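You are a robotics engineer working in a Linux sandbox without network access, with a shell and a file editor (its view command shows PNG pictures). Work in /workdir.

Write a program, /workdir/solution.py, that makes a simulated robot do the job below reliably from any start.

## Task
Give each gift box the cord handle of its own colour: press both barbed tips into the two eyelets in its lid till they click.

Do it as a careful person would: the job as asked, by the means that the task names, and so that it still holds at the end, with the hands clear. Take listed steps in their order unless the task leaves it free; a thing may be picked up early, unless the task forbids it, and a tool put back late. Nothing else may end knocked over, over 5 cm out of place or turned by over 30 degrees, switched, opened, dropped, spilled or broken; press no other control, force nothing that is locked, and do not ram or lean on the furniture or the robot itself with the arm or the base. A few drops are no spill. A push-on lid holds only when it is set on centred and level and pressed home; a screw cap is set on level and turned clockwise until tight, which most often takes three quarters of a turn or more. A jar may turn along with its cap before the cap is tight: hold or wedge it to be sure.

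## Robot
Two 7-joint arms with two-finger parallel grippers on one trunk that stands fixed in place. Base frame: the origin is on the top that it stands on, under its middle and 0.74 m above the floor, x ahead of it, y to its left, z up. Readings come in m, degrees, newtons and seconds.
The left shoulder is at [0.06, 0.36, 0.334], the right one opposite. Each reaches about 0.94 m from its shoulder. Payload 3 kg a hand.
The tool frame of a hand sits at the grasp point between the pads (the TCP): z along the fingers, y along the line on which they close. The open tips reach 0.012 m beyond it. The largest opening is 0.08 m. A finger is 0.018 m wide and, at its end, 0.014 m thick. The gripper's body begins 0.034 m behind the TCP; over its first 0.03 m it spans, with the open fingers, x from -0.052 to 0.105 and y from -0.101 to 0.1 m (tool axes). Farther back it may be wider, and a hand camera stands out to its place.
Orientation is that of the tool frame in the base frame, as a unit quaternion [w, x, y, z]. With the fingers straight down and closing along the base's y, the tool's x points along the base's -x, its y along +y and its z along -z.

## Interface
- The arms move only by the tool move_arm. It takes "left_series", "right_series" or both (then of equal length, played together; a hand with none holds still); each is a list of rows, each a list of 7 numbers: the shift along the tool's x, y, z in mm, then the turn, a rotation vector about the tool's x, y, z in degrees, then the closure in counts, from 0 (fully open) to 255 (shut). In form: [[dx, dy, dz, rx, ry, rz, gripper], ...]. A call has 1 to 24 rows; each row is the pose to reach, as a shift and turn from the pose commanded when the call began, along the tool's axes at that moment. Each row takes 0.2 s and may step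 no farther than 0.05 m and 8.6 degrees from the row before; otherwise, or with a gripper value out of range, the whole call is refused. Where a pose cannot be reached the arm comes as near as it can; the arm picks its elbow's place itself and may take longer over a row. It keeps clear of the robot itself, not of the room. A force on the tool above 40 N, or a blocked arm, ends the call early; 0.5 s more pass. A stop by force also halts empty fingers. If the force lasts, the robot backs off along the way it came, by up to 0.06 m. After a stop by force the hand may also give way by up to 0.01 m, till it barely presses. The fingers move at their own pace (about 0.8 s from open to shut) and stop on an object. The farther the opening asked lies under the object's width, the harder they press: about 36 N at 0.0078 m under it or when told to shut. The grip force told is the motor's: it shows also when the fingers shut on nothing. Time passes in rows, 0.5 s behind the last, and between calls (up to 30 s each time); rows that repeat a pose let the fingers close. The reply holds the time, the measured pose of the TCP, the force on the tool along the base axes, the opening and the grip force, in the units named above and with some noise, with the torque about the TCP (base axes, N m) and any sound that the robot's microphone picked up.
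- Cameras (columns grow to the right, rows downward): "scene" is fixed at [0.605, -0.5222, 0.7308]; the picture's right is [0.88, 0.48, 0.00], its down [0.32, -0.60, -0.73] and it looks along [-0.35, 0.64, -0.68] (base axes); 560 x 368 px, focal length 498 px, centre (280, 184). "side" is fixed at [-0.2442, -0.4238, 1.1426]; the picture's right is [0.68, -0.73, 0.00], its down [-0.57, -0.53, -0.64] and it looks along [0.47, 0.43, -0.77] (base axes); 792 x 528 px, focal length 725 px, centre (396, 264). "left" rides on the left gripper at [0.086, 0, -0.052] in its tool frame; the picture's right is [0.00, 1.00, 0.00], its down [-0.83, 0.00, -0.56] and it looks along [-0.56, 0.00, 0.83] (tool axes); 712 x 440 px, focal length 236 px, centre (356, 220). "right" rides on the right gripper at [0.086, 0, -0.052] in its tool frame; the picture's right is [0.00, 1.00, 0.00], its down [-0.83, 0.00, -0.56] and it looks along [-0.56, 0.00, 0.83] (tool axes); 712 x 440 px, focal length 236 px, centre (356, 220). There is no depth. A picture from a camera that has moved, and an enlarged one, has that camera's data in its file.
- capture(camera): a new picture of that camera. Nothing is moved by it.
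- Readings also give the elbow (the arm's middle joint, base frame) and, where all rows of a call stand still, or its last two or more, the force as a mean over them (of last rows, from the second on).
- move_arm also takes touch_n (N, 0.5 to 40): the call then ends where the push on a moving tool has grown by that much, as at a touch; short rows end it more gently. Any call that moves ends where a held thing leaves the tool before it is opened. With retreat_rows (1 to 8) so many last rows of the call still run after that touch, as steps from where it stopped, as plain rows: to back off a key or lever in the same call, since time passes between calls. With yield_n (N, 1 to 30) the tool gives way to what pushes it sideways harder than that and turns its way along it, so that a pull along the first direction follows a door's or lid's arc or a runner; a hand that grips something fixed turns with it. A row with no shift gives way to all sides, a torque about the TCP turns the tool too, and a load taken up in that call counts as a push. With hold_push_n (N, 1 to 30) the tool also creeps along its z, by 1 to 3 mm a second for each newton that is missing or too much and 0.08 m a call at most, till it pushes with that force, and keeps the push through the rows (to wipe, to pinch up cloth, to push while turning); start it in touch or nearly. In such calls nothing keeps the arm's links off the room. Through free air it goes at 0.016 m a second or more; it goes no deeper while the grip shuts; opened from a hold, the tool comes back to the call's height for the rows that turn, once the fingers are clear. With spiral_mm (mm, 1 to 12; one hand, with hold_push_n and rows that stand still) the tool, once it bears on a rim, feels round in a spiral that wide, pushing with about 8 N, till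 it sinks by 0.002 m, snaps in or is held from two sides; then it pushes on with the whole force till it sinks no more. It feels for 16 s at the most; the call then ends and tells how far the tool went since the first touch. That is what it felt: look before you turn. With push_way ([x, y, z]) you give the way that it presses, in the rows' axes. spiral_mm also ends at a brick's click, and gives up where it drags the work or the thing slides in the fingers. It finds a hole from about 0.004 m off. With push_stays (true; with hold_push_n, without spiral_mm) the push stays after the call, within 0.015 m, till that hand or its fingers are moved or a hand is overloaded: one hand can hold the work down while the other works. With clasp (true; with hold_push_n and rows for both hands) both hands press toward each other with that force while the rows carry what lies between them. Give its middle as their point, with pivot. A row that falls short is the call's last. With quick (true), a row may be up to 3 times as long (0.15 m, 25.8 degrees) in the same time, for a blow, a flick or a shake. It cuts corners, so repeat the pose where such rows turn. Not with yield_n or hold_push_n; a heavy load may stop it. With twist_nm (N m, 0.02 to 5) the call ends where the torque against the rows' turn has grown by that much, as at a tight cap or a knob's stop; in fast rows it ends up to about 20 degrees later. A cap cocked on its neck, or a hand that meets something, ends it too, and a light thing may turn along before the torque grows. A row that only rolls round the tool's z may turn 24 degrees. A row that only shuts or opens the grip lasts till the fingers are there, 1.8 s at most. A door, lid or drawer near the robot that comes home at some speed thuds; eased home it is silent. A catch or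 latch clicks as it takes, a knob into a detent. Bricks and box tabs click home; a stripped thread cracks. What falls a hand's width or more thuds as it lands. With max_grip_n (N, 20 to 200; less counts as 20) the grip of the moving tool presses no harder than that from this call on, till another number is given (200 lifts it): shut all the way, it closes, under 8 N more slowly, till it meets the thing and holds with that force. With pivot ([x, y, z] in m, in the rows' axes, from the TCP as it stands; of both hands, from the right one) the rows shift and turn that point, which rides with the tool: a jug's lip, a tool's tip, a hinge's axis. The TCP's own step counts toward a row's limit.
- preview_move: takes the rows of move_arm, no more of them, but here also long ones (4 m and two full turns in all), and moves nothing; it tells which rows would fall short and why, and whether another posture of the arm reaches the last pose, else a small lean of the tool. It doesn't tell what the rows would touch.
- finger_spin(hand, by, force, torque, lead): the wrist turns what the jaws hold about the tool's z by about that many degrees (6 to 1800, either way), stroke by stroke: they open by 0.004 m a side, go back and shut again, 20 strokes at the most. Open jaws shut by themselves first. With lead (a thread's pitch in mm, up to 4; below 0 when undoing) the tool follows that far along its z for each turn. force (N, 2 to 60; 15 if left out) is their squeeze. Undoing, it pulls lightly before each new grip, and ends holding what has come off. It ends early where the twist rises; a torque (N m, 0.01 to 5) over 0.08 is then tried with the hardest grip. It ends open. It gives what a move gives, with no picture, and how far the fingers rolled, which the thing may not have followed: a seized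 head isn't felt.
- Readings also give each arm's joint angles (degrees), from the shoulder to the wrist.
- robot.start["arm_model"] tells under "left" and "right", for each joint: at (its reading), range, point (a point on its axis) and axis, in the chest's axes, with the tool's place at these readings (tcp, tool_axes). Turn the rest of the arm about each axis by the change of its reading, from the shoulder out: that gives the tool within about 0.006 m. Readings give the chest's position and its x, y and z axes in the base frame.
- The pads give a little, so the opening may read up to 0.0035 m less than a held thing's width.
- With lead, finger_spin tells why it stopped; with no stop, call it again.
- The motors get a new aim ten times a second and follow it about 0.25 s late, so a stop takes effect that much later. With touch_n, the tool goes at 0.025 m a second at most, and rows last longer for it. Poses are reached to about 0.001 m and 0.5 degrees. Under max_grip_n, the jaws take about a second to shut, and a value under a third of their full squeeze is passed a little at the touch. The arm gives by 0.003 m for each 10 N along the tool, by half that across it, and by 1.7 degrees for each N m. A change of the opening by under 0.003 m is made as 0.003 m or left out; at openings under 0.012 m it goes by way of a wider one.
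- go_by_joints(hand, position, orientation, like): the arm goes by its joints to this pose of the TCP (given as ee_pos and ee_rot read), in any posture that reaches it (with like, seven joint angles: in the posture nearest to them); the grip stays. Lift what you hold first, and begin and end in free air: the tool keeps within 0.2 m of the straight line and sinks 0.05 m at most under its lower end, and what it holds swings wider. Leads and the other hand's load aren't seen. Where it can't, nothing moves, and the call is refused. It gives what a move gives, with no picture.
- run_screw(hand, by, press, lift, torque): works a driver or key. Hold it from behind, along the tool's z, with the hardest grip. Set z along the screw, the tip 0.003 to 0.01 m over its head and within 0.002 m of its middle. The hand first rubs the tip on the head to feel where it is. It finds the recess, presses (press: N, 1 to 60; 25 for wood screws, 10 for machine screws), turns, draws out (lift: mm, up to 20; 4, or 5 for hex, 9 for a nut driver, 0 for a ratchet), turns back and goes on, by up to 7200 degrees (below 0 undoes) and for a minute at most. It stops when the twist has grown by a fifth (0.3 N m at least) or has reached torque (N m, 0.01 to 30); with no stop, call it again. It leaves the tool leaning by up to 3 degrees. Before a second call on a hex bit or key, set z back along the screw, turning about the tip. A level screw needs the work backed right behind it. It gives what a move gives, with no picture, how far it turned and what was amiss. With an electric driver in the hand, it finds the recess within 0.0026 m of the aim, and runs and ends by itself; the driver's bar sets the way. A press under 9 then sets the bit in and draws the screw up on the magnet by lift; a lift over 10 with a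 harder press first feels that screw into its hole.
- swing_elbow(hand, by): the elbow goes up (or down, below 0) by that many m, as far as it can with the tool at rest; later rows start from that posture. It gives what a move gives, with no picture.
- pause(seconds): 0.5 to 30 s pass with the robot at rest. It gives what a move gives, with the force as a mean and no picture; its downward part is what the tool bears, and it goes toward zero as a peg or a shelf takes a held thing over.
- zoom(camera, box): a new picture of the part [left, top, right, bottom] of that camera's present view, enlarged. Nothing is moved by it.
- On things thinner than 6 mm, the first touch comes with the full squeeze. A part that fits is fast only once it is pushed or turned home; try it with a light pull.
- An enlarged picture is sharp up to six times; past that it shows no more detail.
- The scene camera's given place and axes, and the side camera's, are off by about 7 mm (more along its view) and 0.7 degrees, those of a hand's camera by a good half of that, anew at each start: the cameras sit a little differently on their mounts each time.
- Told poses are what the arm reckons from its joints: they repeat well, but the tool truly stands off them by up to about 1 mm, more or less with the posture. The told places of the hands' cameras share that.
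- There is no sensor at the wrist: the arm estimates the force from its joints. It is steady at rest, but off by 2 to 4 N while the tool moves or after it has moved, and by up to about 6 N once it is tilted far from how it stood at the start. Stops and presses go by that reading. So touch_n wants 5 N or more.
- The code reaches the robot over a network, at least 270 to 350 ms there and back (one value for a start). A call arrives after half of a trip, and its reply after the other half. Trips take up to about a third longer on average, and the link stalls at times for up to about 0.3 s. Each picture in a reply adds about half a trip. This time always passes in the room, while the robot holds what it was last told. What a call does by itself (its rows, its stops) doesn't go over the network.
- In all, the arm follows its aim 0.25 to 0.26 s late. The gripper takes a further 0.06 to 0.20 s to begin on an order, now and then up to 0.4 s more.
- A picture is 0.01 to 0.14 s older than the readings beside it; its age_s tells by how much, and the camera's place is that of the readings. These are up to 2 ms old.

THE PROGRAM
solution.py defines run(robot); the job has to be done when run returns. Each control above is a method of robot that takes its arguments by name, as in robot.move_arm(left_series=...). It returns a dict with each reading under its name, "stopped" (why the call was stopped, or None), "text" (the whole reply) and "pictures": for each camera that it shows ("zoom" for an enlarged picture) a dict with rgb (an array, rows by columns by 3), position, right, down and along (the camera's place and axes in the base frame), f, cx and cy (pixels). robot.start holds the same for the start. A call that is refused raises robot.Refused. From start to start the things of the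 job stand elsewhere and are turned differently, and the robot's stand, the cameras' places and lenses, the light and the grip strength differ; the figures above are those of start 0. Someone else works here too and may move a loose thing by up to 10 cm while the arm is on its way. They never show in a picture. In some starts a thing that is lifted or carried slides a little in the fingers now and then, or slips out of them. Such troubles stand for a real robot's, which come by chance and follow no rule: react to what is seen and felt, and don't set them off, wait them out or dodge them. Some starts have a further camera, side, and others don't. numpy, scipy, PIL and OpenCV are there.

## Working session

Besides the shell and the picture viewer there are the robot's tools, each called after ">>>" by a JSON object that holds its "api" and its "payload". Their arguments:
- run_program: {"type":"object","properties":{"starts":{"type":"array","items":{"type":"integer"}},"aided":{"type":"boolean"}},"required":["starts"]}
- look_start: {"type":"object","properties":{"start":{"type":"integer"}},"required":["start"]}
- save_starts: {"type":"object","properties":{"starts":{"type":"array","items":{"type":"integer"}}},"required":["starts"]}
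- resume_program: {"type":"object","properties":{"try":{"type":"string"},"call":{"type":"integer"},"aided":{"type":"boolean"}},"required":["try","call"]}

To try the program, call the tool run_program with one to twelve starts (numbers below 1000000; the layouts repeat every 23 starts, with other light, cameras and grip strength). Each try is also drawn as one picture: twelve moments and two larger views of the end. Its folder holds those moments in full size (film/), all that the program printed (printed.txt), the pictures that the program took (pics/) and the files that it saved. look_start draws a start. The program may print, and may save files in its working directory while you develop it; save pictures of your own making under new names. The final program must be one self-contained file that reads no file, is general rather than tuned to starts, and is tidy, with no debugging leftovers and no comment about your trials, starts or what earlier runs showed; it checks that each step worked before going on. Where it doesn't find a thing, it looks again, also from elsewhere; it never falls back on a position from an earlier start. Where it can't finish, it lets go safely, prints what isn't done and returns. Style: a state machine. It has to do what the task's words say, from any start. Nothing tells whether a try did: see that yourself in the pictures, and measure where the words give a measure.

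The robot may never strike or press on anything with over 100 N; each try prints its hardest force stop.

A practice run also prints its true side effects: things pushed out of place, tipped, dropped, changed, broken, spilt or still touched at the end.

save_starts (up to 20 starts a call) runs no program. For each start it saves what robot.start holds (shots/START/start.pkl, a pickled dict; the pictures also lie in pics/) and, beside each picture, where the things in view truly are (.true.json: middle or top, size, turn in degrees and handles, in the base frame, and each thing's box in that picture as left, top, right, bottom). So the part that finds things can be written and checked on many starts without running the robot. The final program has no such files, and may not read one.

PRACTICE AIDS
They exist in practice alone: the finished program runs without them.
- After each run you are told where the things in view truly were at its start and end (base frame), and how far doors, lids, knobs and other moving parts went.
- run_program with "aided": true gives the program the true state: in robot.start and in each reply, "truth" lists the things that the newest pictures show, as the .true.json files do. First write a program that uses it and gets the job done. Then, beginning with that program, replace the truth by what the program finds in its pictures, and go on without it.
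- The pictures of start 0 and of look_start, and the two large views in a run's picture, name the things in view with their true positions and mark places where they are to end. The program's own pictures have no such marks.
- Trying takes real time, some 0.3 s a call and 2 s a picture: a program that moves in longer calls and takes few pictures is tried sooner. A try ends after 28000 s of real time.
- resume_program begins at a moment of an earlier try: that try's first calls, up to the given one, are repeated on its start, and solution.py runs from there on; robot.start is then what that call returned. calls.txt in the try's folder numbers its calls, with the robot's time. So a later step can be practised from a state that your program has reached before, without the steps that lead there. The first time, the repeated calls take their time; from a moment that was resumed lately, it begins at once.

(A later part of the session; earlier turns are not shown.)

```bash
cd /workdir && cat src/e_job.py
```

```text
# ---------------------------------------------------------------- the job

class Job:
    """The state machine: each state is a method that returns the next one, or None at the end."""

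    def __init__(self, robot):
        self.arms = [Arm(robot, side) for side in ("right", "left")]
        self.world = World()
        self.plan = None
        self.tip = None
        self.hold = None
        self.taken_at = None
        self.eyelet = None
        self.felt_lid = LID_Z
        self.tried = []
        self.refused = []
        self.misses = 0
        self.looks = 0
        self.reseats = 0
        self.regrips = 0
        self.creep = 0.0

    @property
    def box(self):
        return self.tip.box

    @property
    def idle_arm(self):
        return self.arms[self.arm is self.arms[0]]

    @property
    def open_boxes(self):
        return [box for box in self.world.boxes if box.empty and box.mishaps < PATIENCE]

    # Moves and looks that several states use.

    def rise(self, z):
        if self.arm.place[2] < z - 0.005:
            self.arm.follow([at_height(self.arm.pose, z)])

    def travel(self, joints, load=None):
        """Bring the working arm to a posture; tell whether it got there."""
        self.arm.parked = False
        for attempt in range(4):
            ways = routes(self.world, self.arm, self.arm.joints, joints, load)
            if not ways and load is None:
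                self.rise(min(self.arm.place[2] + 0.1, 0.45))
            elif ways and all(self.arm.swing_to(stop) for stop in ways[attempt % len(ways)][1]):
                return True
            elif not ways or self.arm.reply.get("stopped"):
                break
        return False

    def park(self):
        if not self.arm.parked:
            self.rise(0.2)
            self.arm.parked = self.travel(PARK_JOINTS)

    def work_with(self, arm):
        if arm is not self.arm:
            self.park()
            self.arm = arm

    def go_to_any(self, poses):
        """Bring the empty hand to the easiest of these poses; the earlier ones are preferred."""
        plans = rate(self.world, self.arm, [([pose], 0.3 * k, None) for k, pose in enumerate(poses)])
        plans = easiest(replace(plan, cost=plan.cost + effort(self.arm.joints, plan.joints[0])) for plan in plans)
        return any(self.travel(plan.joints[0]) for plan in plans[:2])

    def overview(self, x, y, z):
        """A view of the table from a camera place high over it, or None."""
        if self.go_to_any([pose_with(CAMERA_AT, np.array([x, y, z]), angle, -20.0) for angle in (0.0, 15.0, -15.0)]):
            return self.arm.look(np.array([x - 0.02, y, 0.0]), 0.61 * z)
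        return None

    def boxes_moved(self, view, boxes):
        """Find boxes by outline and eyelets; tell whether one stands far from where it was, and note its new place."""
        moved = False
        for box in boxes:
            seen = find_box(view, box.hue, self.world.chart_foot + 0.02)
            if seen is None:
                continue
            seen.angle, seen.seated = box.angle + wrap(2 * (seen.angle - box.angle)) / 2, box.seated
            is_sure = settle_on_eyelets(view, seen, 0.014) == len(box.empty)
            if is_sure and (length(seen.middle - box.middle) > 0.014 or abs(wrap(seen.angle - box.angle)) > 10.0):
                box.middle, box.angle, moved = seen.middle, seen.angle, True
        return moved

    def check_boxes(self):
        """Look at the boxes with both hands' cameras; tell whether they still stand where they were."""
        views = self.idle_arm.look(self.box.middle, 0.2), self.arm.look()
        return not any([self.boxes_moved(view, self.open_boxes) for view in views])

    def find_tip_again(self, radius):
        """Look closely where the chosen tip was; tell whether it is still about there."""
        old = self.tip
        traces = Traces(self.arm.look(old.middle, radius), self.box, self.world.boxes, old.middle, radius, radius / 110)
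        guesses = [np.r_[(old.grip + (GRIP_BACK + ahead) * heading(angle))[:2], angle]
                   for ahead, angle in product((0.0, 0.006), old.angle + np.array([0.0, -22.0, 22.0]))]
        tip = max(map(traces.tip_near, guesses), key=lambda tip: tip.score)
        if tip.score < 0.7 or tip.is_apart_from(old) or abs(wrap(tip.angle - old.angle)) > 35.0:
            return False
        self.tip = tip
        return True

    def see_hold(self):
        """How the tip sits between the fingers, or None if it isn't seen there."""
        arm = self.arm
        return fit_hold(arm.look(arm.place + arm.turn @ self.hold.middle, 0.028), arm.place, arm.turn, self.hold)

    def still_held(self):
        """Check that the tip is in the fingers, and note how it sits there now."""
        if self.arm.holds:
            self.hold = self.see_hold() or replace(self.hold, is_seen=False)
        return self.arm.holds

    def over_eyelet(self, height):
        """The pose that has the nose so high over the place that is to be tried."""
        angle, off = self.plan.poses[-3, 3], SEARCH[self.misses]
        shift = off[0] * heading(angle) + off[1] * heading(angle + 90.0) + height * UP
        return self.hold.upright(self.eyelet + shift, angle)

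    def way_to_hover(self):
        """Down to over the eyelet; where there is room, by a way that leaves the slack cord lying to one side."""
        hover, across = self.over_eyelet(HOVER), heading(self.box.angle + 90.0)
        across = across * np.sign(across @ heading(hover[3]))
        for far in (0.05, 0.04, 0.03, -0.05, -0.04, -0.03) if any(self.box.seated) else ():
            aside = hover + np.r_[far * across, 0.0, 0.0]
            way = [raised(aside, 0.05), raised(aside, -0.005), hover]
            if all(map(self.is_free, way)) and self.has_room(way, 0.004):
                return way
        return [hover]

    def is_free(self, pose):
        return np.isfinite(self.world.hand_cost(self.arm, *frames([pose]), slack=0.003)[0])

    def has_room(self, poses, slack=0.0):
        """Whether the arm, from the posture that it has now, keeps off its limits and the room on this way."""
        arm = self.arm
        return np.isfinite(rehearse(self.world, arm, arm.joints[None], np.array([[arm.pose, *poses]]), slack)[1][0])

    def set_out(self, plan, load=None):
        """Go to a plan's first pose; tell whether the rest of it can be followed from there."""
        rest = plan.poses[1:]
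        return self.travel(plan.joints[0], load) and self.has_room(rest, 0.004) and self.arm.reaches(rest)

    def glide(self, poses, **options):
        """Go through the poses for as long as there is room for the arm; tell whether the last was reached."""
        return all(self.has_room([pose], 0.012) and self.arm.follow([pose], **options) for pose in poses)

    def sight_eyelet(self, view):
        """Note where a view shows the eyelet, at the height that the lid is taken to have; tell whether it does."""
        seen = find_eyelet(view, self.eyelet, 0.008)
        if seen is None or np.median(tint(view.sample(seen + 0.01 * RING[None]), self.box.hue)) < 0.4:
            return False
        self.eyelet = seen
        return True

    def tries_at(self, tip):
        return [plan for plan in self.tried if not tip.is_apart_from(plan.about)]

    def untried(self, plans):
        return [plan for plan in plans if not any(plan.is_like(old) for old in self.refused)]

    def another_way(self):
        self.refused.append(self.plan)
        self.box.tried.append(self.plan)
        return self.carry

    def mishap(self, state):
        self.box.mishaps += 1
        return state

    def set_down(self, regrip):
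        """Lay the held tip on the table, or else as low as the hand can go; tell the plan that was followed."""
        world, arm, box = self.world, self.arm, self.box
        self.rise(0.13 if any(box.seated) else CARRY_Z)
        self.refused = []
        plans = plan_lay_down(world, self.arms, arm, self.hold, box, regrip)
        plans += plan_put_back(world, arm, self.taken_at, box)
        while arm.holds and len(self.refused) < 4:
            plan = next(iter(reached_from(world, arm.joints, self.untried(plans), box, 34)), None)
            if plan is None:
                break
            if self.set_out(plan, box) and self.glide(plan.poses[1:-3], stride=0.025):
                arm.follow(plan.poses[-3:-2], touch_n=10.0)
                box.tried += [plan] if self.regrips else []
                return plan
            self.refused.append(plan)
        lower = list(takewhile(self.is_free, (at_height(arm.pose, z) for z in np.arange(arm.place[2], 0.04, -0.01))))
        if arm.holds and lower:
            arm.follow(lower[-1:], touch_n=10.0)
        return None

    # The states.

    def start(self):
        """Take both hands up and out of the way."""
        for arm in self.arms:
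            arm.set_opening(OPENING)
            arm.follow([at_height(arm.pose, 0.45) - [0.06, 0, 0, 0, 0]])
        for self.arm in self.arms[::-1]:
            self.park()
        return self.find_boxes

    def find_boxes(self):
        """Find the boxes by their colours and their eyelets."""
        world = self.world
        for place in VIEWPOINTS:
            view = self.overview(*place)
            for hue in [] if view is None else vivid_hues(view):
                box = find_box(view, hue, 1.0) if all(abs(wrap(hue - box.hue)) > 25 for box in world.boxes) else None
                if box and settle_on_eyelets(view, box, 0.016):
                    world.boxes.append(box)
            if len(world.boxes) >= USUAL_BOXES:
                break
        if not world.boxes:
            return self.finish
        world.chart_foot = max(box.corners()[:, 0].max() for box in world.boxes)
        return self.calibrate

    def calibrate(self):
        """Find how each hand's camera sits on its mount, from views of the eyelets."""
        for arm in self.arms:
            self.work_with(arm)
            for _ in range(3):
                view = self.overview(*VIEWPOINTS[0])
                if view is None:
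                    continue
                self.boxes_moved(view, self.world.boxes)
                views, middle = [view], np.mean([box.middle for box in self.world.boxes], 0)
                for far, angle, tilt in CALIBRATION_VIEWS:
                    if self.go_to_any([looking_at(middle, far + more, angle + turn, tilt)
                                       for more, turn in product((0.0, 0.04), (0.0, 10.0, -10.0))]):
                        views.append(arm.look())
                mount = fit_mount(views, np.array([box.eyelet(which) for box in self.world.boxes for which in (0, 1)]))
                if mount is not None:
                    arm.mount = mount
                    break
        return self.survey

    def survey(self):
        """See where the boxes stand and the loose tips lie now."""
        world = self.world
        if not self.open_boxes:
            return self.finish
        world.tips = []
        for place in VIEWPOINTS:
            view = self.overview(*place)
            if view is None:
                continue
            self.boxes_moved(view, world.boxes)
            for box in world.boxes:
                settle_on_eyelets(view, box, 0.012)
                traces = Traces(view, box, world.boxes, np.array([0.1, 0.0, 0.0]), 0.55, 0.0015)
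                known = [tip for tip in world.tips if tip.box is box]
                tips = [tip for tip in traces.tips() if tip.front[0] < world.chart_foot + 0.02
                        and all(tip.is_apart_from(other) for other in known)]
                world.tips += sorted(tips, key=lambda tip: len(self.tries_at(tip)))[:len(box.empty) - len(known)]
                if not known:
                    world.cords[box] = traces.places
            if all(any(tip.box is box for tip in world.tips) for box in self.open_boxes):
                break
        return self.choose

    def choose(self):
        """Pick a tip, a hand and a way to take it; a handle that is half in comes first, a troublesome one last."""
        world, plans = self.world, []
        for box in self.open_boxes:
            tips = [tip for tip in world.tips if tip.box is box]
            plans += plan_handle(world, self.arms, box, tips) if tips else []
        costs = {tip: crowding(world, tip) - 4.0 * any(tip.box.seated) + 2.0 * max(tip.box.mishaps - 5, 0)
                 for tip in world.tips}
        for plan in plans:
            repeats = sum(0.5 + 3.0 * plan.is_like(old) for old in self.tries_at(plan.about))
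            plan.cost += costs[plan.about] + repeats + 0.2 * (plan.arm is not self.arm)
        if plans:
            self.plan = easiest(plans)[0]
            self.tip = self.plan.about
            self.tried.append(self.plan)
            self.work_with(self.plan.arm)
            return self.sweep if self.plan.is_sweep else self.approach
        for box in self.open_boxes:
            box.mishaps += PATIENCE // 2
        self.work_with(self.idle_arm)
        return self.survey

    def sweep(self):
        """With the fingers shut, push a tip that no hand can take out to where there is room."""
        arm, poses = self.arm, self.plan.poses
        if not (self.set_out(self.plan) and arm.follow(poses[1:2])):
            return self.mishap(self.choose)
        if self.check_boxes():
            arm.grip(0.0)
            self.glide(poses[2:], touch_n=8.0)
            self.rise(0.12)
        return self.mishap(self.let_go)

    def approach(self):
        """Come down over the tip, checking on the way that it and the boxes are where they were."""
        plan, arm, first = self.plan, self.arm, self.tip
        self.regrips, self.creep = 0, 0.0
        if not (self.set_out(plan) and arm.follow(plan.poses[1:2])):
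            return self.mishap(self.choose)
        if not (self.check_boxes() and self.find_tip_again(0.09)):
            return self.mishap(self.survey)

        def grasp():
            return grasp_pose(self.tip, plan.poses[3, 3] + wrap(self.tip.angle - first.angle), plan.poses[3, 4])

        if not (self.is_free(grasp()) and self.glide([raised(grasp(), 0.035)]) and self.find_tip_again(0.05)):
            return self.mishap(self.let_go)
        arm.follow([raised(grasp(), 0.02), grasp()], touch_n=12.0)
        return self.grasp if length(arm.place - grasp()[:3]) < 0.005 else self.mishap(self.let_go)

    def grasp(self):
        """Shut the fingers on the sleeve and lift it; a tip that they have to turn into line takes a second squeeze."""
        arm = self.arm
        is_askew = abs(wrap(2 * (arm.pose[3] - self.tip.angle))) / 2 > 6.0
        for width in (0.008, CAGE, 0.0) if is_askew else (0.0,):
            arm.grip(width)
        if not arm.holds:
            return self.mishap(self.let_go)
        self.hold, self.taken_at, self.refused = Hold.of(self.tip, arm.place, arm.turn), arm.pose, []
        self.rise(0.05)
        if not self.still_held():
            return self.mishap(self.let_go)
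        self.creep += 0.6 * (self.hold.stick_out - BARB_LENGTH - GRIP_BACK)
        return self.carry

    def carry(self):
        """Take the tip toward an eyelet, if it sits well in the fingers and there is a way."""
        world, arm, box = self.world, self.arm, self.box
        if arm.holds:
            self.rise(0.13 if any(box.seated) else CARRY_Z)
        if not self.still_held():
            return self.mishap(self.let_go)
        if box.mishaps >= PATIENCE or len(self.refused) > 3 or not (self.hold.is_seen or box.mishaps > 5):
            return self.put_away
        self.check_boxes()
        if not self.hold.is_fit_to_press:
            return self.lay_down
        plans = plan_press(world, arm, self.hold, box, lay_outs(world, self.arms, box))
        plans = reached_from(world, arm.joints, self.untried(plans), box, 10)
        if least_cost(plans) > (100.0 if self.regrips else 14.0):
            return self.lay_down
        self.plan, self.misses, self.looks, self.reseats = plans[0], 0, 0, 0
        return self.locate_eyelet if self.set_out(self.plan, box) else self.another_way()

    def locate_eyelet(self):
        """Measure the eyelet with this hand's own camera on the way down, and bring the barb over it."""
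        arm, box, which = self.arm, self.box, self.plan.about
        if not self.still_held():
            return self.mishap(self.let_go)
        if not (self.check_boxes() and self.hold.is_fit_to_press):
            return self.mishap(self.carry)
        way = list(self.plan.poses[1:-3])
        while way and not arm.sees(box.eyelet(which)):
            if not self.glide([way.pop(0)], stride=0.025):
                return self.another_way()
        view = arm.look(box.middle, 0.06)
        settle_on_eyelets(view, box, 0.012)
        self.eyelet = box.eyelet(which)
        if not self.sight_eyelet(view):
            return self.mishap(self.another_way())
        return self.line_up if self.glide(way + self.way_to_hover(), stride=0.025) else self.another_way()

    def line_up(self):
        """From close by, correct the eyelet's place across the line of sight."""
        arm = self.arm
        if not self.still_held():
            return self.mishap(self.let_go)
        seen, side = find_eyelet(arm.look(self.eyelet, 0.02), self.eyelet, 0.004), arm.turn[:, 1] * LEVEL
        if seen is not None and abs(side @ (seen - self.eyelet)) < 0.0017:
            self.eyelet = self.eyelet + side * (side @ (seen - self.eyelet))
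        if not self.hold.is_seen:
            return self.another_way()
        return self.brush if any(self.box.seated) and self.hold.is_fit_to_press else self.aim

    def brush(self):
        """Circle the barb round the eyelet just over the lid, so that no slack cord is left under the sleeve."""
        low = self.over_eyelet(0.0015)
        ring = [low + np.r_[0.01 * heading(low[3] + angle), 0.0, 0.0] for angle in range(-180, 211, 30)]
        way = [raised(low, 0.006), low, *filter(self.is_free, ring), raised(low, 0.003)]
        if self.is_free(low) and self.has_room(way, 0.008):
            self.arm.follow(way, stride=0.012)
        return self.aim if self.still_held() else self.mishap(self.let_go)

    def aim(self):
        """Set the barb upright just over the eyelet, anew for as long as it shifts in the fingers."""
        for _ in range(4):
            before, seat = self.hold, self.over_eyelet(-BARB_LENGTH)
            if not (before.is_fit_to_press and self.is_free(seat)):
                return self.mishap(self.carry)
            if not (self.has_room([seat], 0.008) and self.arm.follow([self.over_eyelet(AIM_HEIGHT)], stride=0.012)):
                break
            if not self.still_held():
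                return self.mishap(self.let_go)
            if self.hold.is_like(before):
                return self.press
        return self.another_way()

    def press(self):
        """Push down in short steps till the barb clicks.

        The arm's give tells how hard it bears. The lid stops the barb dead; in the eyelet it sinks on under the load.
        """
        arm = self.arm
        top, at_rest = arm.place[2], arm.read("wrist_force")
        height = top + (arm.turn @ self.hold.nose)[2] - self.eyelet[2]
        asked, gone, give, sunk, inside = 0.0, 0.0, 0.0, 0.0, False
        for step in (0.006, *[0.002] * 3, *[0.003] * 6):
            free = arm.nudge(SIDE_GIVE * (arm.read("wrist_force") - at_rest) * LEVEL * inside - step * UP)
            advance = top - arm.place[2] - gone
            sunk += advance * (give > 0.001)
            asked, gone, give = asked + step, gone + advance, give + step - advance
            inside = gone - height > (0.001 if sunk > 0.0008 else 0.0055)
            if "snap" in arm.reply["text"]:
                arm.nudge(-0.0025 * UP)
                arm.nudge(max(asked + 0.0015 - (top - arm.place[2]), 0.0) * UP)
                self.box.seated[self.plan.about], self.box.tried = True, []
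                return self.let_go
            has_slid = gone - height > 0.015 or arm.place[2] - finger_drop(arm.pose[4]) < self.eyelet[2] + 0.002
            if not free or has_slid or give > (0.0075 + 0.001 * self.reseats if inside else 0.0034):
                break
        if inside and give > 0.002 and self.reseats < 3 and arm.holds:
            arm.nudge((give - 0.001) * free * UP)
            return self.reseat
        arm.nudge((asked + max(AIM_HEIGHT - height, 0.0)) * UP)
        self.misses += 1
        self.felt_lid = self.eyelet[2] + height - gone
        if inside or self.misses == len(SEARCH) or abs(self.felt_lid - LID_Z) > 0.0055:
            return self.mishap(self.put_away)
        is_news = not self.looks or abs(self.felt_lid - self.eyelet[2]) > 0.0012
        return self.look_again if is_news and self.looks < 3 else self.aim

    def look_again(self):
        """After a miss, measure the eyelet anew from straight above, at the height where the lid was felt."""
        self.eyelet, self.misses, self.looks = np.r_[self.eyelet[:2], self.felt_lid], 0, self.looks + 1
        if self.glide([self.over_eyelet(0.07)], stride=0.02) and self.sight_eyelet(self.arm.look(self.eyelet, 0.03)):
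            return self.line_up if self.glide(self.way_to_hover(), stride=0.02) else self.another_way()
        return self.mishap(self.another_way())

    def reseat(self):
        """With the barb part way in, let the tip stand free, and take hold of it as it stands."""
        arm = self.arm
        self.reseats += 1
        arm.grip(CAGE)
        standing = self.see_hold()
        if standing is not None:
            self.eyelet = self.eyelet + arm.turn[:, 1] * LEVEL * (standing.nose[1] - self.hold.nose[1])
        self.hold.nose = self.hold.nose - max(self.hold.stick_out - BARB_LENGTH - GRIP_BACK, 0.0) * self.hold.axis
        arm.follow([self.over_eyelet(-0.007)], stride=0.012)
        arm.grip(0.0)
        return self.press if arm.holds else self.mishap(self.let_go)

    def lay_down(self):
        """Lay the tip flat where the fingers can take a better hold of it."""
        self.plan = self.set_down(regrip=self.regrips < 3)
        return self.mishap(self.regrip if self.plan and self.plan.about and self.arm.holds else self.let_go)

    def put_away(self):
        """Lay the tip flat in order to look at everything anew."""
        self.set_down(regrip=False)
        return self.mishap(self.let_go)

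    def regrip(self):
        """With the tip lying between them, open the fingers a little, lift them off its cord and lean them over.

        A tip that its cord holds askew creeps forward under the squeeze, so it is taken nearer to its barb.
        """
        arm, take = self.arm, self.plan.poses[-2]
        self.tip, self.regrips = self.plan.about, self.regrips + 1
        arm.grip(CAGE)
        arm.follow([raised(arm.pose, 0.004), raised(take, 0.005)], touch_n=12.0)
        self.find_tip_again(0.03)
        ahead = np.clip(self.creep + abs(wrap(self.tip.angle - self.plan.about.angle)) / 8000, -0.002, 0.007)
        better = grasp_pose(self.tip, *take[3:]) + np.r_[ahead * heading(self.tip.angle), 0.0, 0.0]
        take = better if self.is_free(better) else take
        arm.follow([raised(take, 0.005), take], touch_n=12.0)
        return self.grasp if length(arm.place - take[:3]) < 0.005 else self.let_go

    def let_go(self):
        """Open the fingers and draw the hand back along them, then up."""
        arm = self.arm
        arm.grip(OPENING)
        if arm.place[2] < 0.12 and self.is_free(backed_off(arm.pose)):
            arm.follow([backed_off(arm.pose)], stride=0.015)
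        self.rise(0.2)
        return self.survey

    def recover(self):
        """After a step that broke off: put down what is held and look at everything anew."""
        if not self.world.boxes:
            return self.find_boxes
        return self.put_away if self.arm.holds else self.let_go

    def finish(self):
        """Take the hands out of the way."""
        for self.arm in (self.arm, *self.arms):
            self.park()
        return None

    def report(self):
        if not self.world.boxes:
            print("Not done: no gift box was found.")
        for box in self.world.boxes:
            if box.empty:
                print(f"Not done: {len(box.empty)} of 2 tips aren't in the box at {box.middle[:2].round(2)}.")


def run(robot):
    job = Job(robot)
    state, fallbacks = job.start, [job.finish, job.let_go] + [job.recover] * MOST_FAULTS
    while state:
        try:
            state = state()
        except Exception as fault:
            print(f"The step {state.__name__} broke off: {fault}")
            state = fallbacks.pop() if fallbacks else None
    job.report()
```

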